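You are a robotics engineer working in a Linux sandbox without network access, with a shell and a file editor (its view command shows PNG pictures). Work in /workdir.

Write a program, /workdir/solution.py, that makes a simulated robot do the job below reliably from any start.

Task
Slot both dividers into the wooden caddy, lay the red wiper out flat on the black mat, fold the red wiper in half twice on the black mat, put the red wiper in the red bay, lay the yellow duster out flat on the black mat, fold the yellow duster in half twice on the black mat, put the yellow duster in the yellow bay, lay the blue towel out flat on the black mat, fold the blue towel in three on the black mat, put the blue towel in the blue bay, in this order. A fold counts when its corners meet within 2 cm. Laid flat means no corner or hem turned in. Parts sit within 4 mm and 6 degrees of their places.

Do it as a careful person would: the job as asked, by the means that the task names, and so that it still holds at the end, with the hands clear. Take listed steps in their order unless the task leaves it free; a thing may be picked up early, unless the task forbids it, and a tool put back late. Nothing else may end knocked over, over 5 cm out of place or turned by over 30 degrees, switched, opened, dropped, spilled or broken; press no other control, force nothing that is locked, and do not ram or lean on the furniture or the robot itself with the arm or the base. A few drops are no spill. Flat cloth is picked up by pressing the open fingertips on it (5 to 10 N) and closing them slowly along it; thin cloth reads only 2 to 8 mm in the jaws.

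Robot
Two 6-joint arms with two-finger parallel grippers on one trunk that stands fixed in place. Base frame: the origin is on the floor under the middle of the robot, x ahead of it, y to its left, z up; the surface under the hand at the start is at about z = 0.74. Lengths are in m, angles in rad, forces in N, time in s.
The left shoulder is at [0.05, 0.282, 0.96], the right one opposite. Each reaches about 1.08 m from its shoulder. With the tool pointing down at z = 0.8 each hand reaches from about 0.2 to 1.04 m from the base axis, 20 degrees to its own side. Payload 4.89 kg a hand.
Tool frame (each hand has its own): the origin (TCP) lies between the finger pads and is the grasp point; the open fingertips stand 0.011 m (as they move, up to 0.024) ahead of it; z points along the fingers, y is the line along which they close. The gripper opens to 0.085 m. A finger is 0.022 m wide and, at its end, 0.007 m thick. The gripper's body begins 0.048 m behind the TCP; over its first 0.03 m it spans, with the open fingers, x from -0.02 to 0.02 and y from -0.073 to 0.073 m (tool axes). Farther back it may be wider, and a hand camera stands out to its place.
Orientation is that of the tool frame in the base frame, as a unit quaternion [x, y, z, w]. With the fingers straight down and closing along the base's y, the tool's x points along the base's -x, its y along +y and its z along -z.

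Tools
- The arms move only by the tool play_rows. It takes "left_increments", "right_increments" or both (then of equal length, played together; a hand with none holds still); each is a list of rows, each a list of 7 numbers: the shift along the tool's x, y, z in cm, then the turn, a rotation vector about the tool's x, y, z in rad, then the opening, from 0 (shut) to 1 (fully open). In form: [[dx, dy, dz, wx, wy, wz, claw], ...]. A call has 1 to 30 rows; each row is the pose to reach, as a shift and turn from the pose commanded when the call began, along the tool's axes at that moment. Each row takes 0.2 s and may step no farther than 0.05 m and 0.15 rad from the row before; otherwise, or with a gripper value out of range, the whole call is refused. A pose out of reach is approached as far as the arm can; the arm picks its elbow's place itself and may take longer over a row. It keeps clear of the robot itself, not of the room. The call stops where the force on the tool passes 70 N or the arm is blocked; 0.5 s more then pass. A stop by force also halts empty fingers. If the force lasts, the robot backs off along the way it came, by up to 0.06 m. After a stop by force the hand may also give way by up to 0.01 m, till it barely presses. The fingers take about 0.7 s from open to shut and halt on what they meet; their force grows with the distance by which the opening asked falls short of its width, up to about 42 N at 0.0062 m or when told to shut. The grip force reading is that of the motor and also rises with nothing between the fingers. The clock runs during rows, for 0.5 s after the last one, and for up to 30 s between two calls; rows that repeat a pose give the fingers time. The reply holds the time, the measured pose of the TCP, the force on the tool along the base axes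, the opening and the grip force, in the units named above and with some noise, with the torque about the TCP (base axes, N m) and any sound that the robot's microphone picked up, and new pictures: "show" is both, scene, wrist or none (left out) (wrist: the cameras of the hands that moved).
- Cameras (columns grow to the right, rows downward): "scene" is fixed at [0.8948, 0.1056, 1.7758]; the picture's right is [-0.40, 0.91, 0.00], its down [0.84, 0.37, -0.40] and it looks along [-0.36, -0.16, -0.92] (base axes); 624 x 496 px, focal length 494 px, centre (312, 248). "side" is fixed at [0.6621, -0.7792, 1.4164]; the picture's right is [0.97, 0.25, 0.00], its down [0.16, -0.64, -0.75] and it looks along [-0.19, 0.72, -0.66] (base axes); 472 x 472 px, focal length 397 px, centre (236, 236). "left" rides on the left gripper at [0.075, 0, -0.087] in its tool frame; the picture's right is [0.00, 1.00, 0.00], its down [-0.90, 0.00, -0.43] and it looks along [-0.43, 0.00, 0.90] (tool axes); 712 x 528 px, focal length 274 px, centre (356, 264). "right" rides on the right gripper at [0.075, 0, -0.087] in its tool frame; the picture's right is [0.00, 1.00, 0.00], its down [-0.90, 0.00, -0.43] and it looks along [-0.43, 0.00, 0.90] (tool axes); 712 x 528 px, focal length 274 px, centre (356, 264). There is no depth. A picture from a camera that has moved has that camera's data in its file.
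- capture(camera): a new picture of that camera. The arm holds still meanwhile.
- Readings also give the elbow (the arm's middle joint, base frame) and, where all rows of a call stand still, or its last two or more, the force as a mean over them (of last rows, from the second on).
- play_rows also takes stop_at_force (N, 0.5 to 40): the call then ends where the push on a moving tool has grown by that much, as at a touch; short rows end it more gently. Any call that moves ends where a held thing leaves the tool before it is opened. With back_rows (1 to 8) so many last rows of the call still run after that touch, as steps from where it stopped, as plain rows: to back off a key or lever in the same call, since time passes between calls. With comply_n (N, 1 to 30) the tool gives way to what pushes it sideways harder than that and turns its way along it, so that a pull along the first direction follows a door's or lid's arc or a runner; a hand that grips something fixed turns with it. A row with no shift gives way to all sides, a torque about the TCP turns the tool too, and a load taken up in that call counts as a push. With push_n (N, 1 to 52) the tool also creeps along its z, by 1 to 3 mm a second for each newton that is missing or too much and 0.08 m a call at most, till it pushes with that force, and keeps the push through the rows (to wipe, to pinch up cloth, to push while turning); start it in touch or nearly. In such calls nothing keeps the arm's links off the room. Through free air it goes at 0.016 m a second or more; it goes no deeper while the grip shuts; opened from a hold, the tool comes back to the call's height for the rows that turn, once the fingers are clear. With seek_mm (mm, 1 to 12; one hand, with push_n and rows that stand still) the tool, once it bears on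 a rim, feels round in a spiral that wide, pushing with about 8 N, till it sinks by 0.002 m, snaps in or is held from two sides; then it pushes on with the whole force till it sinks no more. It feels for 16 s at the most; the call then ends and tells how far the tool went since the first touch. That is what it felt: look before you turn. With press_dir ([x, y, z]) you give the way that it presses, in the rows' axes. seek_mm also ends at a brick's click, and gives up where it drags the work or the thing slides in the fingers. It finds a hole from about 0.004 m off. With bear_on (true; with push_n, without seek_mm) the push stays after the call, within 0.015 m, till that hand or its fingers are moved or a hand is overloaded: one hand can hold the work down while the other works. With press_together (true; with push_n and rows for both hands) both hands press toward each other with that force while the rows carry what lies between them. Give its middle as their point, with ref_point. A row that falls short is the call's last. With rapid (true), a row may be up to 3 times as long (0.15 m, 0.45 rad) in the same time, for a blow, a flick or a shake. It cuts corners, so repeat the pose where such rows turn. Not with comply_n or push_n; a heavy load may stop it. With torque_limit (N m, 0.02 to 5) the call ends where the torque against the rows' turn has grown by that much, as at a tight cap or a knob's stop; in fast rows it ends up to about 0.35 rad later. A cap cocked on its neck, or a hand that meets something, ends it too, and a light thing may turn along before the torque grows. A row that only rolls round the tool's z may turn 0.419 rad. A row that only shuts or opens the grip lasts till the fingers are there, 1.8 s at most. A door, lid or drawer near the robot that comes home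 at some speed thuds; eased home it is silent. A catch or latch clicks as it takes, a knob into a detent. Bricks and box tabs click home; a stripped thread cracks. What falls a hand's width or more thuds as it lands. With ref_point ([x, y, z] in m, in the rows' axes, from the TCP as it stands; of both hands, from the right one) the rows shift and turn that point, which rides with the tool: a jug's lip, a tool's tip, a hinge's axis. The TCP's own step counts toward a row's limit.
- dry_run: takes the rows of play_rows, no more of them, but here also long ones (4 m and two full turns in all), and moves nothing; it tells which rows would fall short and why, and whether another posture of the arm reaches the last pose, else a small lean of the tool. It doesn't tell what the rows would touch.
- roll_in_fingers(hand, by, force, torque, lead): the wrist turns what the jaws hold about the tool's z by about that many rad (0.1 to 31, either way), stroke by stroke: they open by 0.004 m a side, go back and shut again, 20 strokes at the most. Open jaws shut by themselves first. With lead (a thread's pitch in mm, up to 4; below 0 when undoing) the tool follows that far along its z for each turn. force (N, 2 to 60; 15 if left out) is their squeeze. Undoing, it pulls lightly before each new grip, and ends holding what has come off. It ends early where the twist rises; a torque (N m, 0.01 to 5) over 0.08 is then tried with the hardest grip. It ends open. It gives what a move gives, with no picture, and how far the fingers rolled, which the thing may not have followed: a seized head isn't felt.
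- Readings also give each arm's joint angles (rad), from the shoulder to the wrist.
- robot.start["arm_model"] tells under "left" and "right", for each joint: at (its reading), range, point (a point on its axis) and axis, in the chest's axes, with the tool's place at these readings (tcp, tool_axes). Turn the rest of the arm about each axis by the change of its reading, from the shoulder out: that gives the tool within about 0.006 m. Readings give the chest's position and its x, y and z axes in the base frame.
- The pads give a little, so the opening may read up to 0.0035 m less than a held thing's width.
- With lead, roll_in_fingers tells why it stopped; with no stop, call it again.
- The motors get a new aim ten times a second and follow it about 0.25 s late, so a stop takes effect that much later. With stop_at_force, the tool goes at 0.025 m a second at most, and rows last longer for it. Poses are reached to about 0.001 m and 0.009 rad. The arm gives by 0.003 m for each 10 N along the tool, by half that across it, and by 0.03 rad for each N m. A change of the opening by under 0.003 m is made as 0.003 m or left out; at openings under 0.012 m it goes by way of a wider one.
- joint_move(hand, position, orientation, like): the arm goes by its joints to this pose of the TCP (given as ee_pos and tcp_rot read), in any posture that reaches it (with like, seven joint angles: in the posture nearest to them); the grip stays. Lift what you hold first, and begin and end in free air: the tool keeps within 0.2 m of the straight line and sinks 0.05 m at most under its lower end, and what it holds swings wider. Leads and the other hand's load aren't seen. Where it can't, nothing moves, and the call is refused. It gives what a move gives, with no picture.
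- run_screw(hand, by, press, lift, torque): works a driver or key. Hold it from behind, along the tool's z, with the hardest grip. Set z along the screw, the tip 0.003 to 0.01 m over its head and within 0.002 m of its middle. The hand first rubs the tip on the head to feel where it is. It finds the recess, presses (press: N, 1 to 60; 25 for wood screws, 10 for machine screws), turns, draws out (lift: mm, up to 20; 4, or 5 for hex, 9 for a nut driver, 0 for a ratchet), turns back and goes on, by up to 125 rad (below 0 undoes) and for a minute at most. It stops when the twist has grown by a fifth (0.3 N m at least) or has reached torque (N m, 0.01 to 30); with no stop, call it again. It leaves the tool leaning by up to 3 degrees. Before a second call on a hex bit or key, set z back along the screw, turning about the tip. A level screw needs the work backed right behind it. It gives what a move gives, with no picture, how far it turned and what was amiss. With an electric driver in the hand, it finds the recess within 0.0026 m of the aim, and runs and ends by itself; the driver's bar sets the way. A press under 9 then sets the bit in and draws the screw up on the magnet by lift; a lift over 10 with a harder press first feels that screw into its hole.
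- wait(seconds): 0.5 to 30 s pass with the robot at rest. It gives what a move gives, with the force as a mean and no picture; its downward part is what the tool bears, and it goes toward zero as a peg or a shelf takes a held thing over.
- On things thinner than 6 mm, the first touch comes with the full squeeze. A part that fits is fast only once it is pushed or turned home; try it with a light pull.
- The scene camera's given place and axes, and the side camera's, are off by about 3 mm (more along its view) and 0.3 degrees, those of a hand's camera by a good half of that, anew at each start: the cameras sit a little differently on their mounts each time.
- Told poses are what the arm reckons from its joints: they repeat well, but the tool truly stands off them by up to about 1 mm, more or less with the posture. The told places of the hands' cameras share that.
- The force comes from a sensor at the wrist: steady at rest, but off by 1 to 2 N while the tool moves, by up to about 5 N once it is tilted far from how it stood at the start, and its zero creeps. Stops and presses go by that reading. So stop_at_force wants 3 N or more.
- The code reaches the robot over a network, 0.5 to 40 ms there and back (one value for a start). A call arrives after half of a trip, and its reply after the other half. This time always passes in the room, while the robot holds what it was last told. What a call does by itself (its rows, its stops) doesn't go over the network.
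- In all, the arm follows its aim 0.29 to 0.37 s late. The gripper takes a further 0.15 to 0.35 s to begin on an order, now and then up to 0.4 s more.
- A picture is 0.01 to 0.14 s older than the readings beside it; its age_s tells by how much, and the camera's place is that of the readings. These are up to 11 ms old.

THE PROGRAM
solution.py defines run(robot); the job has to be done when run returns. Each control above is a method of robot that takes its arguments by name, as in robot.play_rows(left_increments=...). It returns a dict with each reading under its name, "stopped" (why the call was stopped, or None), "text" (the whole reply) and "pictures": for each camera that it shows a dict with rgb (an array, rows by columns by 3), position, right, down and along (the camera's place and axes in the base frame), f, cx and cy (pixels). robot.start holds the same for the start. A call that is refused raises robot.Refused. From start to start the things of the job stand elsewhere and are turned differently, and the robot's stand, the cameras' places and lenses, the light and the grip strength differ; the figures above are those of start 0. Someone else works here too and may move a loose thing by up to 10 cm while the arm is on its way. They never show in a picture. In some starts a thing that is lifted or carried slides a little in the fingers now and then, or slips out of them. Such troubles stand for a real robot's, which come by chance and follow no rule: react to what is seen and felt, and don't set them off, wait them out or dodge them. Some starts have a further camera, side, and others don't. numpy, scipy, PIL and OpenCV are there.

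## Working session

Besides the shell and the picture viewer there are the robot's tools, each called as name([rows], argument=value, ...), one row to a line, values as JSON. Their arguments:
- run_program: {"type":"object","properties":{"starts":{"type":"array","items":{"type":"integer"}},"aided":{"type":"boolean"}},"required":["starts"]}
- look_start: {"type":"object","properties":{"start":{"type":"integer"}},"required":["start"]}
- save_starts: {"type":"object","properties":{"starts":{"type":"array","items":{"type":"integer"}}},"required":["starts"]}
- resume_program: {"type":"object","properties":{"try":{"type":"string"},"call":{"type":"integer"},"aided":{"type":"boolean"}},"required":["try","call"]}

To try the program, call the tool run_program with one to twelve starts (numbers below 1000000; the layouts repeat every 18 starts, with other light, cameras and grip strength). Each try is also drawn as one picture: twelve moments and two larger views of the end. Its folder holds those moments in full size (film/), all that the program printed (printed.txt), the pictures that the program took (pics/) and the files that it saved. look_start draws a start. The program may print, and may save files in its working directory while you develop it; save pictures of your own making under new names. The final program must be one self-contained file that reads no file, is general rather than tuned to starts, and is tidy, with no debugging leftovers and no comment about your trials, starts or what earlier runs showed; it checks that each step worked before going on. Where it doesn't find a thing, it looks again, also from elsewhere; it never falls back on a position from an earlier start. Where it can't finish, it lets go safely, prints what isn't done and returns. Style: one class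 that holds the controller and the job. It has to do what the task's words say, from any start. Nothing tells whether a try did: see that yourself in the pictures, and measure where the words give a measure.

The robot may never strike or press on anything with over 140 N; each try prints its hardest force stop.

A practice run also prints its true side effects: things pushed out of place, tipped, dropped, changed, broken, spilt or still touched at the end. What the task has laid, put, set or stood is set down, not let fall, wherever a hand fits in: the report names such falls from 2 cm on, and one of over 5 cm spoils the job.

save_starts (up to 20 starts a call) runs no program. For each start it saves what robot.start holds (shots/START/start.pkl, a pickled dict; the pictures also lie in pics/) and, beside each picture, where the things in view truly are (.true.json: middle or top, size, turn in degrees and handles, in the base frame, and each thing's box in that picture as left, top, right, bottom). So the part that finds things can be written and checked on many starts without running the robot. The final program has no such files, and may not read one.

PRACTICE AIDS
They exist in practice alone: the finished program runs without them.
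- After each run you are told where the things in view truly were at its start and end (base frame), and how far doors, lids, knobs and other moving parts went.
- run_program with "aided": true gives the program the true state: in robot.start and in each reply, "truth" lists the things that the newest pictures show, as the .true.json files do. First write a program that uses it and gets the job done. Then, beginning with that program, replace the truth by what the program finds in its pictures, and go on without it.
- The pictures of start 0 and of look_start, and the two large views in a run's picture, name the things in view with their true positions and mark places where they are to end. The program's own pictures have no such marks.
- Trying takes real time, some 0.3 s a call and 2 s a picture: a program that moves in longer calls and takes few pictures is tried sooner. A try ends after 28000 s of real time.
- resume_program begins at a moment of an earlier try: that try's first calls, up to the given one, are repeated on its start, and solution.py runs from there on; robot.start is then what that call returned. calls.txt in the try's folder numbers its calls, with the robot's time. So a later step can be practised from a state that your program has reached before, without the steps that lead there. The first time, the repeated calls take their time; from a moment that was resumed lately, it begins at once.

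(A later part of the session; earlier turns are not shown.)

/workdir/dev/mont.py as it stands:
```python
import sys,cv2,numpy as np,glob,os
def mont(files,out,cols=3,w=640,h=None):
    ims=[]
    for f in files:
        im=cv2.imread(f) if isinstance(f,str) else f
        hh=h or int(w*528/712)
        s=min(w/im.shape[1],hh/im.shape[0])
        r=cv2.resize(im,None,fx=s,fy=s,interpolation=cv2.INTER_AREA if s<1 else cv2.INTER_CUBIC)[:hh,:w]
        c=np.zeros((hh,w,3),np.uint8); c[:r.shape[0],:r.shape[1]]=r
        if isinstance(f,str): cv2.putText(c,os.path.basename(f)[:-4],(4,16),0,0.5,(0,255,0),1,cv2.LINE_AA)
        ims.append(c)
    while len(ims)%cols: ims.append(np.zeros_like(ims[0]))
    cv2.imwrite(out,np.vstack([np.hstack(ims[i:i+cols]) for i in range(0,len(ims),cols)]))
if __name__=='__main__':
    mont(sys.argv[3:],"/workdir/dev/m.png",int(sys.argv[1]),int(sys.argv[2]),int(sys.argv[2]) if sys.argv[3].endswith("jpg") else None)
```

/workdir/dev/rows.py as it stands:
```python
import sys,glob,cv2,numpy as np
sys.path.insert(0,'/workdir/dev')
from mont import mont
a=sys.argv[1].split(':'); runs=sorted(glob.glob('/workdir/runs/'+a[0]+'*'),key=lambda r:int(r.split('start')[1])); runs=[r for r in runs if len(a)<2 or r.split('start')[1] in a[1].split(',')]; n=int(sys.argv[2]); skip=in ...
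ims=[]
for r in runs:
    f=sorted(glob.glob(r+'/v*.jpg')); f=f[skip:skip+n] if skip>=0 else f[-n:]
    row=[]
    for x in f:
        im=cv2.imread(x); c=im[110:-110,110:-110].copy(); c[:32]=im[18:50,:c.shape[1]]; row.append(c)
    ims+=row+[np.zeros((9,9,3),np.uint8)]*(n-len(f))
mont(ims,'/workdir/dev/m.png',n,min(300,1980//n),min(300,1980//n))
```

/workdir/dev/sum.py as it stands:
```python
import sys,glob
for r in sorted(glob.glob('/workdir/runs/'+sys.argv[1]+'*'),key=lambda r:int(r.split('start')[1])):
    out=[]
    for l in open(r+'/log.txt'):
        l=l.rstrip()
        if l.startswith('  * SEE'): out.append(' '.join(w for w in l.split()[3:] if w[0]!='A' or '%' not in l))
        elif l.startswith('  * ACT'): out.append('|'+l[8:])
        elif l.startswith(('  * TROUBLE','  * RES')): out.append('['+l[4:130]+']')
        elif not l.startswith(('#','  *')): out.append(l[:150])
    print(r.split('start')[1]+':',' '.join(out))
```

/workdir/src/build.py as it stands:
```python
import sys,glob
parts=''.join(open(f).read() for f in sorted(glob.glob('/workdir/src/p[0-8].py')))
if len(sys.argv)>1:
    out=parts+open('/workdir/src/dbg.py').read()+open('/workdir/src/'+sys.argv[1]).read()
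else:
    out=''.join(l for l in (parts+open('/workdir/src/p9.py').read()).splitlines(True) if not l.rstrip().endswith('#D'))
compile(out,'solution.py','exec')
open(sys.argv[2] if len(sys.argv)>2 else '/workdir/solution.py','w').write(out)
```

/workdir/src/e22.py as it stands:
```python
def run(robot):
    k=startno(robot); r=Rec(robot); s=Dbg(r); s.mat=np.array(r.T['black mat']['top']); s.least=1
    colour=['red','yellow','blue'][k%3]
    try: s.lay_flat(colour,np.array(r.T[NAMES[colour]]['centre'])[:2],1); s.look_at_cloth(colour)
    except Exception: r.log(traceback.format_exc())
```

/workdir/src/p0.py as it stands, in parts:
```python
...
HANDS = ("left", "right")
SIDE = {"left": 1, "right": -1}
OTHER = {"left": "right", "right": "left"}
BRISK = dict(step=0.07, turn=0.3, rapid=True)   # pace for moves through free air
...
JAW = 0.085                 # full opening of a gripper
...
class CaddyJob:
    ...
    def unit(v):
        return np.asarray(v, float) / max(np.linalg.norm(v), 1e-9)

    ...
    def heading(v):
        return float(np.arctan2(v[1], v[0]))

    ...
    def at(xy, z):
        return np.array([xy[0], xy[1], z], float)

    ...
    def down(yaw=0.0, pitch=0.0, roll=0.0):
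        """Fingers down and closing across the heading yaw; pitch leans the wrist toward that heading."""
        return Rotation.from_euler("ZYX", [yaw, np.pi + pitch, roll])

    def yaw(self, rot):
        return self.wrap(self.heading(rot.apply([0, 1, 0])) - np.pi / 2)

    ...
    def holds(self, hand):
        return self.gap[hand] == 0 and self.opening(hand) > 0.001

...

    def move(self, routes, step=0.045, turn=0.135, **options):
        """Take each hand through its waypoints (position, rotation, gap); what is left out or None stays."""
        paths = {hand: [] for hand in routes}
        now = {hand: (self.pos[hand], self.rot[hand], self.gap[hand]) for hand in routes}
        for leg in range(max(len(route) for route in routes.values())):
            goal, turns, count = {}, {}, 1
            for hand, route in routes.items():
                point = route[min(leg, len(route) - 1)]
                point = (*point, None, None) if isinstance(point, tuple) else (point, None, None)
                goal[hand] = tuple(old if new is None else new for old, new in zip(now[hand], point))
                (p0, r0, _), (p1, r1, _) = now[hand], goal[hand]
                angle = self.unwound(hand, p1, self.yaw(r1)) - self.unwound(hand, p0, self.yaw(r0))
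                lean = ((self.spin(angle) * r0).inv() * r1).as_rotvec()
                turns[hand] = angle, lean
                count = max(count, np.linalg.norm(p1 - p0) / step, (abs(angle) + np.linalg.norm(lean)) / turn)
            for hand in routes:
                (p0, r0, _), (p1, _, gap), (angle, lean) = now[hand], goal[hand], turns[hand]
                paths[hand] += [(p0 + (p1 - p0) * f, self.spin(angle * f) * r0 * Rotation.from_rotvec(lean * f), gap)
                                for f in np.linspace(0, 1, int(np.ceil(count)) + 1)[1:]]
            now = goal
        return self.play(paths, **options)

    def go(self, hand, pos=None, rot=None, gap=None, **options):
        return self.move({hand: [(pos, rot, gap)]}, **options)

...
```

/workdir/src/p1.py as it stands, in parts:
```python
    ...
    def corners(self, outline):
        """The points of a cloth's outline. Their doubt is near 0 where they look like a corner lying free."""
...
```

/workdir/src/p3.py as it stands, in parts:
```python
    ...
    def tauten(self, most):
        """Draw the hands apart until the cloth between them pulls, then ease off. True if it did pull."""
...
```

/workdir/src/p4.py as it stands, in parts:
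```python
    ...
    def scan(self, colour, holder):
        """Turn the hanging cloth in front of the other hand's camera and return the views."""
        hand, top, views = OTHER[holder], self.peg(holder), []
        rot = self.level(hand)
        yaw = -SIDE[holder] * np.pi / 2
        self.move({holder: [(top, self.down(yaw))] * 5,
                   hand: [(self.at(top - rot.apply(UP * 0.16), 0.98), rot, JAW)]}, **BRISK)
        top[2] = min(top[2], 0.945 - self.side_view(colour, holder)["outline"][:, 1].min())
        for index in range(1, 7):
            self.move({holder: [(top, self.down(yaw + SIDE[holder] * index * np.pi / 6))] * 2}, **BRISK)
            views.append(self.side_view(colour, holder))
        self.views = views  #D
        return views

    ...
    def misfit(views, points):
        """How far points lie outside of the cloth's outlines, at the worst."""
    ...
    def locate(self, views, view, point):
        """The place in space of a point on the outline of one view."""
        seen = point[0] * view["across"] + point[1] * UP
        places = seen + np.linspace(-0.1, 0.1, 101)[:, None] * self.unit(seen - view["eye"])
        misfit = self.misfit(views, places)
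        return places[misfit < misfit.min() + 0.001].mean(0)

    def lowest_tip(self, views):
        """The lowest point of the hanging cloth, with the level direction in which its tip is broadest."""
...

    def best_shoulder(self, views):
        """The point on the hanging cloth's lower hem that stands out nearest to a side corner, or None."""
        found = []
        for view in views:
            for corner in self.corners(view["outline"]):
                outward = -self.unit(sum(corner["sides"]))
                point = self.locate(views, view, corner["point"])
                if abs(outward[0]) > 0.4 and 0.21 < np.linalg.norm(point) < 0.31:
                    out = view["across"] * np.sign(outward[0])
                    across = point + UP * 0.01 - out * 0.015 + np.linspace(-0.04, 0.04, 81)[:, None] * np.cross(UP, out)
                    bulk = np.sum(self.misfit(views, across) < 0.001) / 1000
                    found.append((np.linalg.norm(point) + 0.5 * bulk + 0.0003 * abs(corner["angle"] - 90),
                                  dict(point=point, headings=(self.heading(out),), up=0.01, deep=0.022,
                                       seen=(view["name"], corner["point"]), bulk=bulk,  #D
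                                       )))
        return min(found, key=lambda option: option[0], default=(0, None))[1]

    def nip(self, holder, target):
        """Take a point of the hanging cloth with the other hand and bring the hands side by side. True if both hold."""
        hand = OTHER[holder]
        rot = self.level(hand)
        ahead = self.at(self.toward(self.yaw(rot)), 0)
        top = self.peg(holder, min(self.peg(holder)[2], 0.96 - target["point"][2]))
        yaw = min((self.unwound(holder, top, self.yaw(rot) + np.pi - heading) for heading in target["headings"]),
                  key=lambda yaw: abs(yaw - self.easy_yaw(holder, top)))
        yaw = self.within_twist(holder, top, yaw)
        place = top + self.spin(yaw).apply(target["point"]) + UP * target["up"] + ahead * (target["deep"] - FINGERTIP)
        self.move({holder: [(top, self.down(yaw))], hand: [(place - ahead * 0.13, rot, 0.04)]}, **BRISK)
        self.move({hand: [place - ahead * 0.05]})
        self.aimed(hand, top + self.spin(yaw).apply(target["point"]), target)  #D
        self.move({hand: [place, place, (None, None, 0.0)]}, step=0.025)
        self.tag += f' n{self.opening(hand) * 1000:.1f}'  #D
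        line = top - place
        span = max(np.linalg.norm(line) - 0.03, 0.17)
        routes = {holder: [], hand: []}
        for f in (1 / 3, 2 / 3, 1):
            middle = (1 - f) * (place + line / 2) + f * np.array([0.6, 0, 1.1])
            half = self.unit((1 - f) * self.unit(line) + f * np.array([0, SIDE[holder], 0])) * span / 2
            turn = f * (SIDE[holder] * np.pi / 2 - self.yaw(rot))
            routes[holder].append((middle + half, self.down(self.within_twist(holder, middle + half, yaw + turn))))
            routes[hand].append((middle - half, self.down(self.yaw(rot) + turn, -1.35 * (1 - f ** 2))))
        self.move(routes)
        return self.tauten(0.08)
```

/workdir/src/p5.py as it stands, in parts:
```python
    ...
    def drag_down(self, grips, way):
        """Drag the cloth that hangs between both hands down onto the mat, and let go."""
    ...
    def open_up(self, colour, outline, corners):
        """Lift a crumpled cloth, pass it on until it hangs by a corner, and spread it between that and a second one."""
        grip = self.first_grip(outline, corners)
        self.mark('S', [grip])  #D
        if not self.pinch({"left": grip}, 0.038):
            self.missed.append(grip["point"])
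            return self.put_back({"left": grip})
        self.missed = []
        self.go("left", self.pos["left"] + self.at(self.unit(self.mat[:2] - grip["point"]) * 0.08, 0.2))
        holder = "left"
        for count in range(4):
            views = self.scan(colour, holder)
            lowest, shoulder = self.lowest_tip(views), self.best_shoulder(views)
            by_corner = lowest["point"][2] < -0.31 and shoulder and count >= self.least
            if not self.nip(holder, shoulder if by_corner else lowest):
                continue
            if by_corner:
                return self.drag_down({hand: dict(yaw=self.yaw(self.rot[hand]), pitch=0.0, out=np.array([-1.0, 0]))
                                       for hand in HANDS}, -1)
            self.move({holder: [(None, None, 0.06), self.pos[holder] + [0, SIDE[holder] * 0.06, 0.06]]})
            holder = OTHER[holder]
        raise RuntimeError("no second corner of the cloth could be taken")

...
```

```bash
cd /workdir && python3 - <<'EOF'
p=open('src/p0.py').read()
p=p.replace('''    def move(self, routes, step=0.045, turn=0.135, **options):
        """Take each hand through its waypoints (position, rotation, gap); what is left out or None stays."""''','''    def move(self, routes, step=0.045, turn=0.135, beat=1, **options):
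        """Take each hand through its waypoints (position, rotation, gap); what is left out or None stays.

        Each leg lasts a multiple of beat rows.
        """''').replace("int(np.ceil(count)) + 1","beat * int(np.ceil(count / beat)) + 1")
p=p.replace('''UP = np''','''SWING = 5                   # rows that one swing of a hanging cloth lasts; moves of that length leave it still
UP = np''',1)
open('src/p0.py','w').write(p)
p=open('src/p4.py').read()
p=p.replace('''        self.move({holder: [(top, self.down(yaw))] * 5,
                   hand: [(self.at(top - rot.apply(UP * 0.16), 0.98), rot, JAW)]}, **BRISK)
''','''        self.move({holder: [(top, self.down(yaw))] * 2,
                   hand: [(self.at(top - rot.apply(UP * 0.195), 0.985), rot, JAW)]}, beat=SWING, **BRISK)
''').replace('''            self.move({holder: [(top, self.down(yaw + SIDE[holder] * index * np.pi / 6))] * 2}, **BRISK)
''','''            self.move({holder: [(top, self.down(yaw + SIDE[holder] * index * np.pi / 6))] * 2})
''')
a=p.index("        found = []\n        for view in views:\n            for corner"); b=p.index("    def nip(")
p=p[:a]+'''        found = []
        for view in views:
            for corner in self.corners(view["outline"]):
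                outward = -self.unit(sum(corner["sides"]))
                point = self.locate(views, view, corner["point"])
                if abs(outward[0]) > 0.3 and outward[1] < 0.3 and 0.175 < np.linalg.norm(point) < 0.3:
                    out = view["across"] * np.sign(outward[0])
                    across = point + UP * 0.01 - out * 0.015 + np.linspace(-0.04, 0.04, 81)[:, None] * np.cross(UP, out)
                    bulk = np.sum(self.misfit(views, across) < 0.002) / 1000
                    cost = (max(np.linalg.norm(point), 0.215) + 0.5 * bulk + 0.0006 * max(corner["angle"], 80)
                            + 4 * self.misfit(views, point[None])[0]
                            + sum(0.05 for place in missed if np.linalg.norm(place - point) < 0.025))
                    found.append(dict(point=point, headings=(self.heading(out),), up=0.01, deep=0.024, cost=cost,
                                      seen=(view["name"], corner["point"]),  #D
                                      ))
        return min(found, default=None, key=lambda one: one["cost"] - 0.01 * min(3, sum(
            np.linalg.norm(one["point"] - other["point"]) < 0.012 for other in found)))

'''+p[b:]
p=p.replace("def best_shoulder(self, views):","def best_shoulder(self, views, missed):")
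p=p.replace('''(place - ahead * 0.13, rot, 0.04)]}, **BRISK)''','''(place - ahead * 0.13, rot, 0.046)]}, beat=SWING, **BRISK)''')
p=p.replace('''        line = top - place
''','''        if not self.holds(hand):
            self.go(hand, place - ahead * 0.1, gap=0.04)
            return False
        line = top - place
''').replace("        return self.tauten(0.08)\n","        self.tauten(0.1)\n        return all(self.holds(hand) for hand in HANDS)\n")
open('src/p4.py','w').write(p)
p=open('src/p5.py').read()
a=p.index('        holder = "left"\n'); b=p.index('        raise RuntimeError("no second')
p=p[:a]+'''        holder, missed = "left", []
        for count in range(5):
            views = self.scan(colour, holder)
            lowest, shoulder = self.lowest_tip(views), self.best_shoulder(views, missed)
            by_corner = lowest["point"][2] < -0.29 and shoulder and len(missed) < 2 and count >= self.least
            target = shoulder if by_corner else lowest
            if not self.nip(holder, target):
                missed.append(target["point"])
            elif by_corner:
                return self.drag_down({hand: dict(yaw=self.yaw(self.rot[hand]), pitch=0.0, out=np.array([-1.0, 0]))
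                                       for hand in HANDS}, -1)
            if self.holds(OTHER[holder]):
                self.move({holder: [(None, None, 0.06), self.pos[holder] + [0, SIDE[holder] * 0.06, 0.06]]})
                holder, missed = OTHER[holder], []
'''+p[b:]
open('src/p5.py','w').write(p)
EOF
sed -i 's/s.least=1/s.least=k%2/; s/\[:2\],1)/[:2],3)/' src/e22.py; python3 src/build.py e22.py; python3 src/fake.py 021_start1
```

```text
021_start1 ACT S; ACT Lo340; ACT Sh248; TROUBLE the yellow cloth is not in sight; TROUBLE the yellow cloth is not in sight
Traceback (most recent call last):
  File "/workdir/solution.py", line 774, in run
    try: s.lay_flat(colour,np.array(r.T[NAMES[colour]]['centre'])[:2],3); s.look_at_cloth(colour)
                                                                          ~~~~~~~~~~~~~~~^^^^^^^^
  File "/workdir/solution.py", line 326, in look_at_cloth
    raise RuntimeError(f"the {colour} cloth is not in sight")
RuntimeError: the yellow cloth is not in sight
```

run_program(starts=[6,7,8,9,10,11,12,14,15], aided=true)

```text
start 6: the program ran to its end; ended at 119 s after 86 calls; force stops 0; side effects: none; picture: runs/023_start6/film.png
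truly, at the start (base frame, m): long divider middle [0.863, -0.186, 0.772], turned -86.0 degrees; short divider middle [0.823, -0.188, 0.772], turned -86.0 degrees; red wiper middle [0.763, 0.116, 0.756], its own corners [[0.716, 0.207, 0.741], [0.713, 0.115, 0.741], [0.804, 0.081, 0.741], [0.779, 0.192, 0.741]], 25% lying open; black mat top [0.512, 0.075, 0.744], turned -90.0 degrees; red bay top [0.472, -0.205, 0.746], turned -90.0 degrees; yellow duster middle [0.978, 0.13, 0.754], its own corners [[0.94, 0.242, 0.741], [0.98, 0.147, 0.74], [0.982, 0.005, 0.741], [1.061, 0.168, 0.741]], 35% lying open; yellow bay top [0.662, -0.205, 0.746], turned -90.0 degrees; blue towel middle [0.725, 0.375, 0.756], its own corners [[0.764, 0.456, 0.741], [0.782, 0.364, 0.742], [0.708, 0.29, 0.741], [0.629, 0.365, 0.741]], 28% lying open; blue bay top [0.567, -0.36, 0.746], turned -90.0 degrees; wooden caddy middle [0.567, -0.275, 0.762], turned -90.0 degrees; red scrap tray middle [0.727, 0.515, 0.756], turned -90.0 degrees; divider rest middle [0.843, -0.187, 0.752], turned -86.0 degrees; short stitching lock middle [0.722, -0.59, 0.748], turned -96.0 degrees; long stitching lock middle [0.722, -0.64, 0.748], turned -90.0 degrees; long stitching lock middle [0.852, -0.59, 0.748], turned -87.0 degrees; blue impeller middle [0.677, 0.64, 0.758], turned -78.0 degrees
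truly, at the end (base frame, m): long divider middle [0.863, -0.186, 0.772], turned -86.0 degrees; short divider middle [0.823, -0.188, 0.772], turned -86.0 degrees; red wiper middle [0.501, 0.09, 0.755], its own corners [[0.441, 0.203, 0.747], [0.559, 0.161, 0.761], [0.522, -0.055, 0.751], [0.473, 0.126, 0.745]], 26% lying open; black mat top [0.512, 0.075, 0.744], turned -90.0 degrees; red bay top [0.472, -0.205, 0.746], turned -90.0 degrees; yellow duster middle [0.978, 0.13, 0.754], its own corners [[0.94, 0.242, 0.741], [0.98, 0.147, 0.74], [0.982, 0.005, 0.741], [1.061, 0.168, 0.741]], 35% lying open; yellow bay top [0.662, -0.205, 0.746], turned -90.0 degrees; blue towel middle [0.725, 0.375, 0.756], its own corners [[0.764, 0.456, 0.741], [0.782, 0.364, 0.742], [0.708, 0.29, 0.741], [0.629, 0.365, 0.741]], 28% lying open; blue bay top [0.567, -0.36, 0.746], turned -90.0 degrees; wooden caddy middle [0.567, -0.275, 0.762], turned -90.0 degrees; divider rest middle [0.843, -0.187, 0.752], turned -86.0 degrees; short stitching lock middle [0.722, -0.59, 0.748], turned -96.0 degrees

start 7: the program ran to its end; ended at 136 s after 79 calls; force stops 0; side effects: none; picture: runs/023_start7/film.png
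truly, at the start (base frame, m): long divider middle [0.693, -0.311, 0.772], turned -100.0 degrees; short divider middle [0.654, -0.304, 0.772], turned -100.0 degrees; red wiper middle [0.625, -0.038, 0.756], its own corners [[0.586, 0.06, 0.76], [0.564, -0.022, 0.741], [0.666, -0.074, 0.741], [0.629, 0.037, 0.743]], 24% lying open; black mat top [0.362, -0.025, 0.744], turned -90.0 degrees; red bay top [0.322, -0.305, 0.746], turned -90.0 degrees; yellow duster middle [0.802, -0.02, 0.753], its own corners [[0.811, 0.097, 0.741], [0.782, 0.007, 0.74], [0.746, -0.125, 0.741], [0.829, 0.009, 0.778]], 23% lying open; yellow bay top [0.512, -0.305, 0.746], turned -90.0 degrees; blue towel middle [0.586, 0.245, 0.757], its own corners [[0.622, 0.317, 0.741], [0.583, 0.241, 0.741], [0.557, 0.151, 0.741], [0.473, 0.203, 0.741]], 27% lying open; blue bay top [0.417, -0.46, 0.746], turned -90.0 degrees; divider rest middle [0.673, -0.307, 0.752], turned -100.0 degrees; wooden caddy middle [0.417, -0.375, 0.762], turned -90.0 degrees
truly, at the end (base frame, m): long divider middle [0.693, -0.311, 0.772], turned -100.0 degrees; short divider middle [0.654, -0.304, 0.772], turned -100.0 degrees; red wiper middle [0.623, -0.038, 0.755], its own corners [[0.563, 0.052, 0.741], [0.564, -0.022, 0.741], [0.666, -0.074, 0.741], [0.628, 0.037, 0.742]], 26% lying open; black mat top [0.362, -0.025, 0.744], turned -90.0 degrees; red bay top [0.322, -0.305, 0.746], turned -90.0 degrees; yellow duster middle [0.454, -0.022, 0.749], its own corners [[0.46, -0.151, 0.745], [0.458, 0.103, 0.745], [0.384, 0.109, 0.745], [0.375, -0.143, 0.745]], 47% lying open; yellow bay top [0.512, -0.305, 0.746], turned -90.0 degrees; blue towel middle [0.586, 0.245, 0.757], its own corners [[0.622,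 0.317, 0.741], [0.583, 0.241, 0.741], [0.557, 0.151, 0.741], [0.473, 0.203, 0.741]], 27% lying open; blue bay top [0.417, -0.46, 0.746], turned -90.0 degrees; wooden caddy middle [0.417, -0.375, 0.762], turned -90.0 degrees; divider rest middle [0.673, -0.307, 0.752], turned -100.0 degrees; short stitching lock middle [0.572, -0.69, 0.748], turned -96.0 degrees

start 8: the program ran to its end; ended at 108 s after 60 calls; force stops 0; side effects: none; picture: runs/023_start8/film.png
truly, at the start (base frame, m): long divider middle [0.869, -0.218, 0.772], turned -72.0 degrees; short divider middle [0.831, -0.231, 0.772], turned -72.0 degrees; red wiper middle [0.775, 0.136, 0.758], its own corners [[0.716, 0.223, 0.758], [0.71, 0.139, 0.742], [0.831, 0.101, 0.741], [0.793, 0.208, 0.741]], 24% lying open; black mat top [0.512, 0.125, 0.744], turned -90.0 degrees; red bay top [0.472, -0.155, 0.746], turned -90.0 degrees; yellow duster middle [0.973, 0.147, 0.753], its own corners [[0.956, 0.261, 0.741], [0.949, 0.17, 0.74], [0.94, 0.021, 0.741], [0.976, 0.175, 0.763]], 23% lying open; yellow bay top [0.662, -0.155, 0.746], turned -90.0 degrees; blue towel middle [0.685, 0.417, 0.757], its own corners [[0.704, 0.509, 0.741], [0.726, 0.397, 0.741], [0.666, 0.329, 0.741], [0.572, 0.373, 0.741]], 26% lying open; blue bay top [0.567, -0.31, 0.746], turned -90.0 degrees; long stitching lock middle [0.722, -0.59, 0.748], turned -90.0 degrees; short stitching lock middle [0.722, -0.54, 0.748], turned -96.0 degrees; medium stitching lock middle [0.722, -0.64, 0.748], turned -84.0 degrees; red scrap tray middle [0.727, 0.565, 0.756], turned -90.0 degrees
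truly, at the end (base frame, m): long divider middle [0.869, -0.218, 0.772], turned -72.0 degrees; short divider middle [0.831, -0.231, 0.772], turned -72.0 degrees; red wiper middle [0.771, 0.136, 0.755], its own corners [[0.686, 0.204, 0.741], [0.715, 0.135, 0.741], [0.831, 0.101, 0.741], [0.796, 0.208, 0.741]], 26% lying open; black mat top [0.512, 0.125, 0.744], turned -90.0 degrees; red bay top [0.472, -0.155, 0.746], turned -90.0 degrees; yellow duster middle [0.973, 0.147, 0.753], its own corners [[0.956, 0.261, 0.741], [0.949, 0.17, 0.74], [0.94, 0.021, 0.741], [0.976, 0.175, 0.763]], 23% lying open; yellow bay top [0.662, -0.155, 0.746], turned -90.0 degrees; blue towel middle [0.494, 0.135, 0.747], its own corners [[0.612, 0.272, 0.745], [0.631, 0.018, 0.745], [0.4, -0.002, 0.746], [0.379, 0.248, 0.75]], 86% lying open; blue bay top [0.567, -0.31, 0.746], turned -90.0 degrees; wooden caddy middle [0.567, -0.225, 0.762], turned -90.0 degrees; divider rest middle [0.85, -0.224, 0.752], turned -72.0 degrees; short stitching lock middle [0.722, -0.54, 0.748], turned -96.0 degrees

start 9: the program ran to its end; ended at 221 s after 145 calls; force stops 0; side effects: none; picture: runs/023_start9/film.png
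truly, at the start (base frame, m): long divider middle [0.884, -0.261, 0.772], turned -75.0 degrees; short divider middle [0.845, -0.272, 0.772], turned -75.0 degrees; red wiper middle [0.755, 0.108, 0.756], its own corners [[0.705, 0.199, 0.759], [0.694, 0.117, 0.741], [0.8, 0.088, 0.741], [0.738, 0.187, 0.745]], 21% lying open; black mat top [0.512, 0.075, 0.744], turned -90.0 degrees; red bay top [0.472, -0.205, 0.746], turned -90.0 degrees; yellow duster middle [0.954, 0.109, 0.756], its own corners [[0.992, 0.213, 0.743], [0.954, 0.131, 0.74], [0.879, 0.003, 0.741], [0.961, 0.138, 0.777]], 23% lying open; yellow bay top [0.662, -0.205, 0.746], turned -90.0 degrees; blue towel middle [0.748, 0.371, 0.756], its own corners [[0.781, 0.459, 0.741], [0.807, 0.351, 0.742], [0.753, 0.256, 0.744], [0.641, 0.367, 0.741]], 29% lying open; blue bay top [0.567, -0.36, 0.746], turned -90.0 degrees; wooden caddy middle [0.567, -0.275, 0.762], turned -90.0 degrees; red scrap tray middle [0.727, 0.515, 0.756], turned -90.0 degrees; divider rest middle [0.864, -0.267, 0.752], turned -75.0 degrees
truly, at the end (base frame, m): long divider middle [0.884, -0.261, 0.772], turned -75.0 degrees; short divider middle [0.845, -0.272, 0.772], turned -75.0 degrees; red wiper middle [0.543, 0.067, 0.75], its own corners [[0.45, 0.169, 0.745], [0.636, 0.191, 0.747], [0.646, -0.058, 0.745], [0.425, -0.026, 0.745]], 69% lying open; black mat top [0.512, 0.075, 0.744], turned -90.0 degrees; red bay top [0.472, -0.205, 0.746], turned -90.0 degrees; yellow duster middle [0.954, 0.109, 0.756], its own corners [[0.992, 0.213, 0.743], [0.954, 0.131, 0.74], [0.879, 0.003, 0.741], [0.961, 0.138, 0.777]], 23% lying open; yellow bay top [0.662, -0.205, 0.746], turned -90.0 degrees; blue towel middle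 [0.748, 0.371, 0.756], its own corners [[0.781, 0.459, 0.741], [0.807, 0.351, 0.742], [0.753, 0.256, 0.744], [0.641, 0.367, 0.741]], 29% lying open; blue bay top [0.567, -0.36, 0.746], turned -90.0 degrees; wooden caddy middle [0.567, -0.275, 0.762], turned -90.0 degrees; divider rest middle [0.864, -0.267, 0.752], turned -75.0 degrees; short stitching lock middle [0.722, -0.59, 0.748], turned -96.0 degrees

start 10: the program ran to its end; ended at 102 s after 55 calls; force stops 0; side effects: none; picture: runs/023_start10/film.png
truly, at the start (base frame, m): long divider middle [0.824, -0.187, 0.772], turned -87.0 degrees; short divider middle [0.784, -0.189, 0.772], turned -87.0 degrees; red wiper middle [0.691, 0.103, 0.755], its own corners [[0.633, 0.182, 0.741], [0.649, 0.122, 0.741], [0.756, 0.089, 0.741], [0.638, 0.173, 0.743]], 25% lying open; black mat top [0.462, 0.075, 0.744], turned -90.0 degrees; red bay top [0.422, -0.205, 0.746], turned -90.0 degrees; yellow duster middle [0.893, 0.055, 0.755], its own corners [[0.861, 0.163, 0.744], [0.881, 0.072, 0.74], [0.953, -0.043, 0.741], [0.931, 0.116, 0.741]], 30% lying open; yellow bay top [0.612, -0.205, 0.746], turned -90.0 degrees; blue towel middle [0.706, 0.364, 0.757], its own corners [[0.775, 0.449, 0.741], [0.777, 0.36, 0.741], [0.701, 0.284, 0.741], [0.582, 0.348, 0.741]], 29% lying open; blue bay top [0.517, -0.36, 0.746], turned -90.0 degrees; wooden caddy middle [0.517, -0.275, 0.762], turned -90.0 degrees; red scrap tray middle [0.677, 0.515, 0.756], turned -90.0 degrees; divider rest middle [0.804, -0.188, 0.752], turned -87.0 degrees; cracked impeller middle [0.737, 0.64, 0.758], turned -90.0 degrees; blue impeller middle [0.627, 0.64, 0.758], turned -78.0 degrees
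truly, at the end (base frame, m): long divider middle [0.824, -0.187, 0.772], turned -87.0 degrees; short divider middle [0.784, -0.189, 0.772], turned -87.0 degrees; red wiper middle [0.689, 0.102, 0.754], its own corners [[0.633, 0.183, 0.741], [0.65, 0.122, 0.741], [0.75, 0.088, 0.741], [0.627, 0.175, 0.745]], 26% lying open; black mat top [0.462, 0.075, 0.744], turned -90.0 degrees; red bay top [0.422, -0.205, 0.746], turned -90.0 degrees; yellow duster middle [0.503, 0.082, 0.748], its own corners [[0.417, 0.22, 0.745], [0.39, -0.025, 0.749], [0.584, -0.055, 0.745], [0.541, 0.192, 0.749]], 65% lying open; yellow bay top [0.612, -0.205, 0.746], turned -90.0 degrees; blue towel middle [0.706, 0.364, 0.757], its own corners [[0.775, 0.449, 0.741], [0.777, 0.36, 0.741], [0.701, 0.284, 0.741], [0.582, 0.348, 0.741]], 29% lying open; blue bay top [0.517, -0.36, 0.746], turned -90.0 degrees; wooden caddy middle [0.517, -0.275, 0.762], turned -90.0 degrees; divider rest middle [0.804, -0.188, 0.752], turned -87.0 degrees; short stitching lock middle [0.672, -0.59, 0.748], turned -96.0 degrees

start 11: the program ran to its end; ended at 150 s after 82 calls; force stops 0; side effects: none; picture: runs/023_start11/film.png
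truly, at the start (base frame, m): long divider middle [0.863, -0.236, 0.772], turned -90.0 degrees; short divider middle [0.823, -0.236, 0.772], turned -90.0 degrees; red wiper middle [0.771, 0.062, 0.756], its own corners [[0.714, 0.152, 0.755], [0.718, 0.065, 0.741], [0.816, 0.028, 0.741], [0.743, 0.114, 0.764]], 23% lying open; black mat top [0.512, 0.075, 0.744], turned -90.0 degrees; red bay top [0.472, -0.205, 0.746], turned -90.0 degrees; yellow duster middle [0.967, 0.075, 0.756], its own corners [[0.954, 0.179, 0.741], [0.952, 0.088, 0.741], [0.941, -0.056, 0.741], [1.036, 0.113, 0.741]], 29% lying open; yellow bay top [0.662, -0.205, 0.746], turned -90.0 degrees; blue towel middle [0.729, 0.341, 0.755], its own corners [[0.731, 0.412, 0.748], [0.772, 0.351, 0.742], [0.783, 0.266, 0.741], [0.625, 0.291, 0.741]], 27% lying open; blue bay top [0.567, -0.36, 0.746], turned -90.0 degrees; wooden caddy middle [0.567, -0.275, 0.762], turned -90.0 degrees; divider rest middle [0.843, -0.236, 0.752], turned -90.0 degrees; short stitching lock middle [0.722, -0.59, 0.748], turned -96.0 degrees; red scrap tray middle [0.727, 0.515, 0.756], turned -90.0 degrees
truly, at the end (base frame, m): long divider middle [0.863, -0.236, 0.772], turned -90.0 degrees; short divider middle [0.823, -0.236, 0.772], turned -90.0 degrees; red wiper middle [0.769, 0.062, 0.755], its own corners [[0.703, 0.147, 0.749], [0.718, 0.065, 0.741], [0.816, 0.028, 0.741], [0.742, 0.113, 0.758]], 24% lying open; black mat top [0.512, 0.075, 0.744], turned -90.0 degrees; red bay top [0.472, -0.205, 0.746], turned -90.0 degrees; yellow duster middle [0.967, 0.075, 0.756], its own corners [[0.954, 0.179, 0.741], [0.952, 0.088, 0.741], [0.941, -0.056, 0.741], [1.036, 0.113, 0.741]], 29% lying open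; yellow bay top [0.662, -0.205, 0.746], turned -90.0 degrees; blue towel middle [0.548, 0.071, 0.748], its own corners [[0.419, 0.183, 0.752], [0.445, -0.058, 0.753], [0.644, -0.052, 0.746], [0.636, 0.2, 0.745]], 77% lying open; blue bay top [0.567, -0.36, 0.746], turned -90.0 degrees; wooden caddy middle [0.567, -0.275, 0.762], turned -90.0 degrees; divider rest middle [0.843, -0.236, 0.752], turned -90.0 degrees; short stitching lock middle [0.722, -0.59, 0.748], turned -96.0 degrees

start 12: the program ran to its end; ended at 162 s after 101 calls; force stops 0; side effects: none; picture: runs/023_start12/film.png
truly, at the start (base frame, m): long divider middle [0.894, -0.311, 0.772], turned -85.0 degrees; short divider middle [0.854, -0.314, 0.772], turned -85.0 degrees; red wiper middle [0.779, 0.057, 0.755], its own corners [[0.745, 0.157, 0.758], [0.713, 0.073, 0.744], [0.814, 0.018, 0.741], [0.806, 0.132, 0.758]], 29% lying open; black mat top [0.512, 0.025, 0.744], turned -90.0 degrees; red bay top [0.472, -0.255, 0.746], turned -90.0 degrees; yellow duster middle [0.934, 0.006, 0.755], its own corners [[0.964, 0.114, 0.741], [0.929, 0.026, 0.74], [0.859, -0.106, 0.741], [1.011, 0.005, 0.741]], 28% lying open; yellow bay top [0.662, -0.255, 0.746], turned -90.0 degrees; blue towel middle [0.756, 0.301, 0.759], its own corners [[0.778, 0.377, 0.741], [0.798, 0.293, 0.741], [0.74, 0.211, 0.741], [0.64, 0.267, 0.741]], 26% lying open; blue bay top [0.567, -0.41, 0.746], turned -90.0 degrees; wooden caddy middle [0.567, -0.325, 0.762], turned -90.0 degrees; divider rest middle [0.874, -0.313, 0.752], turned -85.0 degrees; short stitching lock middle [0.722, -0.64, 0.748], turned -96.0 degrees; red scrap tray middle [0.727, 0.465, 0.756], turned -90.0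 degrees
truly, at the end (base frame, m): long divider middle [0.894, -0.311, 0.772], turned -85.0 degrees; short divider middle [0.854, -0.314, 0.772], turned -85.0 degrees; red wiper middle [0.455, -0.026, 0.752], its own corners [[0.424, -0.081, 0.745], [0.582, -0.13, 0.747], [0.351, -0.051, 0.748], [0.378, 0.084, 0.751]], 45% lying open; black mat top [0.512, 0.025, 0.744], turned -90.0 degrees; red bay top [0.472, -0.255, 0.746], turned -90.0 degrees; yellow duster middle [0.934, 0.006, 0.755], its own corners [[0.964, 0.114, 0.741], [0.929, 0.026, 0.74], [0.859, -0.106, 0.741], [1.011, 0.005, 0.741]], 28% lying open; yellow bay top [0.662, -0.255, 0.746], turned -90.0 degrees; blue towel middle [0.756, 0.301, 0.759], its own corners [[0.778, 0.377, 0.741], [0.798, 0.293, 0.741], [0.74, 0.211, 0.741], [0.64, 0.267, 0.741]], 26% lying open; blue bay top [0.567, -0.41, 0.746], turned -90.0 degrees; wooden caddy middle [0.567, -0.325, 0.762], turned -90.0 degrees; divider rest middle [0.874, -0.313, 0.752], turned -85.0 degrees; short stitching lock middle [0.722, -0.64, 0.748], turned -96.0 degrees

start 14: the program ran to its end; ended at 96 s after 56 calls; force stops 0; side effects: none; picture: runs/023_start14/film.png
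truly, at the start (base frame, m): long divider middle [0.727, -0.31, 0.772], turned -79.0 degrees; short divider middle [0.688, -0.318, 0.772], turned -79.0 degrees; red wiper middle [0.609, 0.018, 0.755], its own corners [[0.569, 0.12, 0.756], [0.544, 0.027, 0.741], [0.651, -0.019, 0.741], [0.637, 0.108, 0.741]], 31% lying open; black mat top [0.362, 0.025, 0.744], turned -90.0 degrees; red bay top [0.322, -0.255, 0.746], turned -90.0 degrees; yellow duster middle [0.814, 0.011, 0.753], its own corners [[0.824, 0.125, 0.741], [0.8, 0.038, 0.74], [0.795, -0.139, 0.741], [0.833, 0.056, 0.763]], 23% lying open; yellow bay top [0.512, -0.255, 0.746], turned -90.0 degrees; blue towel middle [0.619, 0.292, 0.758], its own corners [[0.639, 0.372, 0.741], [0.671, 0.321, 0.741], [0.605, 0.2, 0.741], [0.515, 0.245, 0.741]], 25% lying open; blue bay top [0.417, -0.41, 0.746], turned -90.0 degrees; wooden caddy middle [0.417, -0.325, 0.762], turned -90.0 degrees; divider rest middle [0.707, -0.314, 0.752], turned -79.0 degrees; short stitching lock middle [0.572, -0.64, 0.748], turned -96.0 degrees; long stitching lock middle [0.702, -0.64, 0.748], turned -87.0 degrees; red scrap tray middle [0.577, 0.465, 0.756], turned -90.0 degrees; long stitching lock middle [0.572, -0.69, 0.748], turned -90.0 degrees
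truly, at the end (base frame, m): long divider middle [0.727, -0.31, 0.772], turned -79.0 degrees; short divider middle [0.688, -0.318, 0.772], turned -79.0 degrees; red wiper middle [0.605, 0.018, 0.753], its own corners [[0.532, 0.108, 0.741], [0.544, 0.026, 0.741], [0.651, -0.02, 0.741], [0.638, 0.108, 0.741]], 33% lying open; black mat top [0.362, 0.025, 0.744], turned -90.0 degrees; red bay top [0.322, -0.255, 0.746], turned -90.0 degrees; yellow duster middle [0.814, 0.011, 0.753], its own corners [[0.824, 0.125, 0.741], [0.8, 0.038, 0.74], [0.795, -0.139, 0.741], [0.833, 0.056, 0.763]], 23% lying open; yellow bay top [0.512, -0.255, 0.746], turned -90.0 degrees; blue towel middle [0.36, -0.006, 0.763], its own corners [[0.282, 0.06, 0.745], [0.363, 0.037, 0.752], [0.371, 0.017, 0.745], [0.34, 0.011, 0.745]], 20% lying open; blue bay top [0.417, -0.41, 0.746], turned -90.0 degrees; wooden caddy middle [0.417, -0.325, 0.762], turned -90.0 degrees; divider rest middle [0.707, -0.314, 0.752], turned -79.0 degrees; short stitching lock middle [0.572, -0.64, 0.748], turned -96.0 degrees

start 15: the program ran to its end; ended at 104 s after 66 calls; force stops 0; side effects: none; picture: runs/023_start15/film.png
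truly, at the start (base frame, m): long divider middle [0.793, -0.229, 0.772], turned -92.0 degrees; short divider middle [0.753, -0.228, 0.772], turned -92.0 degrees; red wiper middle [0.727, 0.124, 0.761], its own corners [[0.665, 0.208, 0.743], [0.676, 0.13, 0.743], [0.775, 0.105, 0.741], [0.733, 0.18, 0.76]], 20% lying open; black mat top [0.462, 0.075, 0.744], turned -90.0 degrees; red bay top [0.422, -0.205, 0.746], turned -90.0 degrees; yellow duster middle [0.897, 0.102, 0.757], its own corners [[0.878, 0.208, 0.742], [0.885, 0.116, 0.74], [0.927, -0.027, 0.744], [0.898, 0.158, 0.771]], 20% lying open; yellow bay top [0.612, -0.205, 0.746], turned -90.0 degrees; blue towel middle [0.677, 0.322, 0.755], its own corners [[0.695, 0.39, 0.742], [0.727, 0.312, 0.741], [0.661, 0.234, 0.741], [0.554, 0.298, 0.741]], 27% lying open; blue bay top [0.517, -0.36, 0.746], turned -90.0 degrees; divider rest middle [0.773, -0.229, 0.752], turned -92.0 degrees; wooden caddy middle [0.517, -0.275, 0.762], turned -90.0 degrees; short stitching lock middle [0.672, -0.59, 0.748], turned -96.0 degrees; long stitching lock middle [0.802, -0.59, 0.748], turned -87.0 degrees; red scrap tray middle [0.677, 0.515, 0.756], turned -90.0 degrees
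truly, at the end (base frame, m): long divider middle [0.793, -0.229, 0.772], turned -92.0 degrees; short divider middle [0.753, -0.228, 0.772], turned -92.0 degrees; red wiper middle [0.427, 0.05, 0.746], its own corners [[0.563, 0.17, 0.745], [0.54, -0.076, 0.753], [0.289, -0.069, 0.746], [0.31, 0.179, 0.745]], 96% lying open; black mat top [0.462, 0.075, 0.744], turned -90.0 degrees; red bay top [0.422, -0.205, 0.746], turned -90.0 degrees; yellow duster middle [0.897, 0.102, 0.757], its own corners [[0.878, 0.208, 0.742], [0.885, 0.116, 0.74], [0.927, -0.027, 0.744], [0.898, 0.158, 0.771]], 20% lying open; yellow bay top [0.612, -0.205, 0.746], turned -90.0 degrees; blue towel middle [0.677, 0.322, 0.755], its own corners [[0.695, 0.39, 0.742], [0.727, 0.312, 0.741], [0.661, 0.234, 0.741], [0.554, 0.298, 0.741]], 27% lying open; blue bay top [0.517, -0.36, 0.746], turned -90.0 degrees; wooden caddy middle [0.517, -0.275, 0.762], turned -90.0 degrees; divider rest middle [0.773, -0.229, 0.752], turned -92.0 degrees; short stitching lock middle [0.672, -0.59, 0.748], turned -96.0 degrees
```

```bash
cd /workdir && python3 dev/sum.py 023 && python3 dev/rows.py 023 4
```

```text
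6: 25% |S o3.2 |Lo291 [RES 2 [17, 1, -6]] n1.9 d303 F2 |Sh194 [RES 3 [11, -31, -5]] n0.0 |Sh214 [RES 1 [-5, -11, 0]] [TROUBLE a pose is out of reach] [TROUBLE the red cloth is not in sight] [TROUBLE the red cloth is not in sight] n2.4 d203 F2 ! ! ! 26%
7: 23% |S o2.4 |Lo340 [RES 0 [-17, 0, -4]] n0.0 |Sh242 [RES 3 [9, 12, 1]] n1.6 d219 F0 92% |P o2.0/2.0 d223 F2 54% |P o2.4/8.4 d237 F2 47%
8: 26% |S o8.8 |Sh225 [RES 2 [0, -2, -2]] n1.5 d194 F2 96% |P o2.9/2.9 d228 F2 83% |P o3.3/2.4 d230 F0 86%
9: 21% |S o4.0 |Lo231 [RES 0 [13, -11, -1]] n1.6 d255 F3 |Sh210 [RES 3 [-2, -10, -3]] n2.0 d177 F3 70% |S o2.8 |Lo309 [RES 1 [32, 14, 10]] n2.4 d316 F3 |Lo297 [RES 3 [-9, -7, -5]] n1.6 d320 F2 |Sh191 [RES 2 [9, -6, -7]] n2.0 d180 F3 68% |P o2.8/10.0 d230 F2 69%
10: 30% |S o2.4 |Sh227 [RES 1 [0, 25, 1]] n1.6 d224 F2 87% |P o1.9/1.9 d230 F3 66% |P o1.9/0.0 65%
11: 27% |S o2.5 |Lo314 [RES 1 [-32, -3, -1]] n2.8 d308 F2 |Sh224 [RES 2 [28, 23, -5]] n6.8 d204 F2 83% |P o2.5/2.5 d230 F2 83% |P o3.7/2.5 d226 F1 77%
12: 29% |S o3.7 |Lo247 [RES 0 [6, -5, -4]] n1.5 d266 F2 |Sh232 [RES 1 [13, 3, -7]] n2.2 d216 F2 76% |P o3.0/9.2 d231 F2 65% |S o2.2 |Sh178 [RES 2 [-5, -5, -1]] n2.2 d169 F0 45%
14: 25% |S o2.9 |Sh227 [RES 2 [8, 5, -4]] n1.7 d206 F2 96% |P o2.3/2.3 d250 F2 58% |P [TROUBLE stopped in row 1 (right hand): the held thing left the tool; the commanded pose is now the measured one] ! 20%
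15: 20% |S o0.0 21% |S o2.8 |Lo327 [RES 2 [-8, 2, -1]] n1.6 d316 F2 |Sh192 [RES 3 [-4, 1, -3]] n1.6 d183 F0 96% 96%
```

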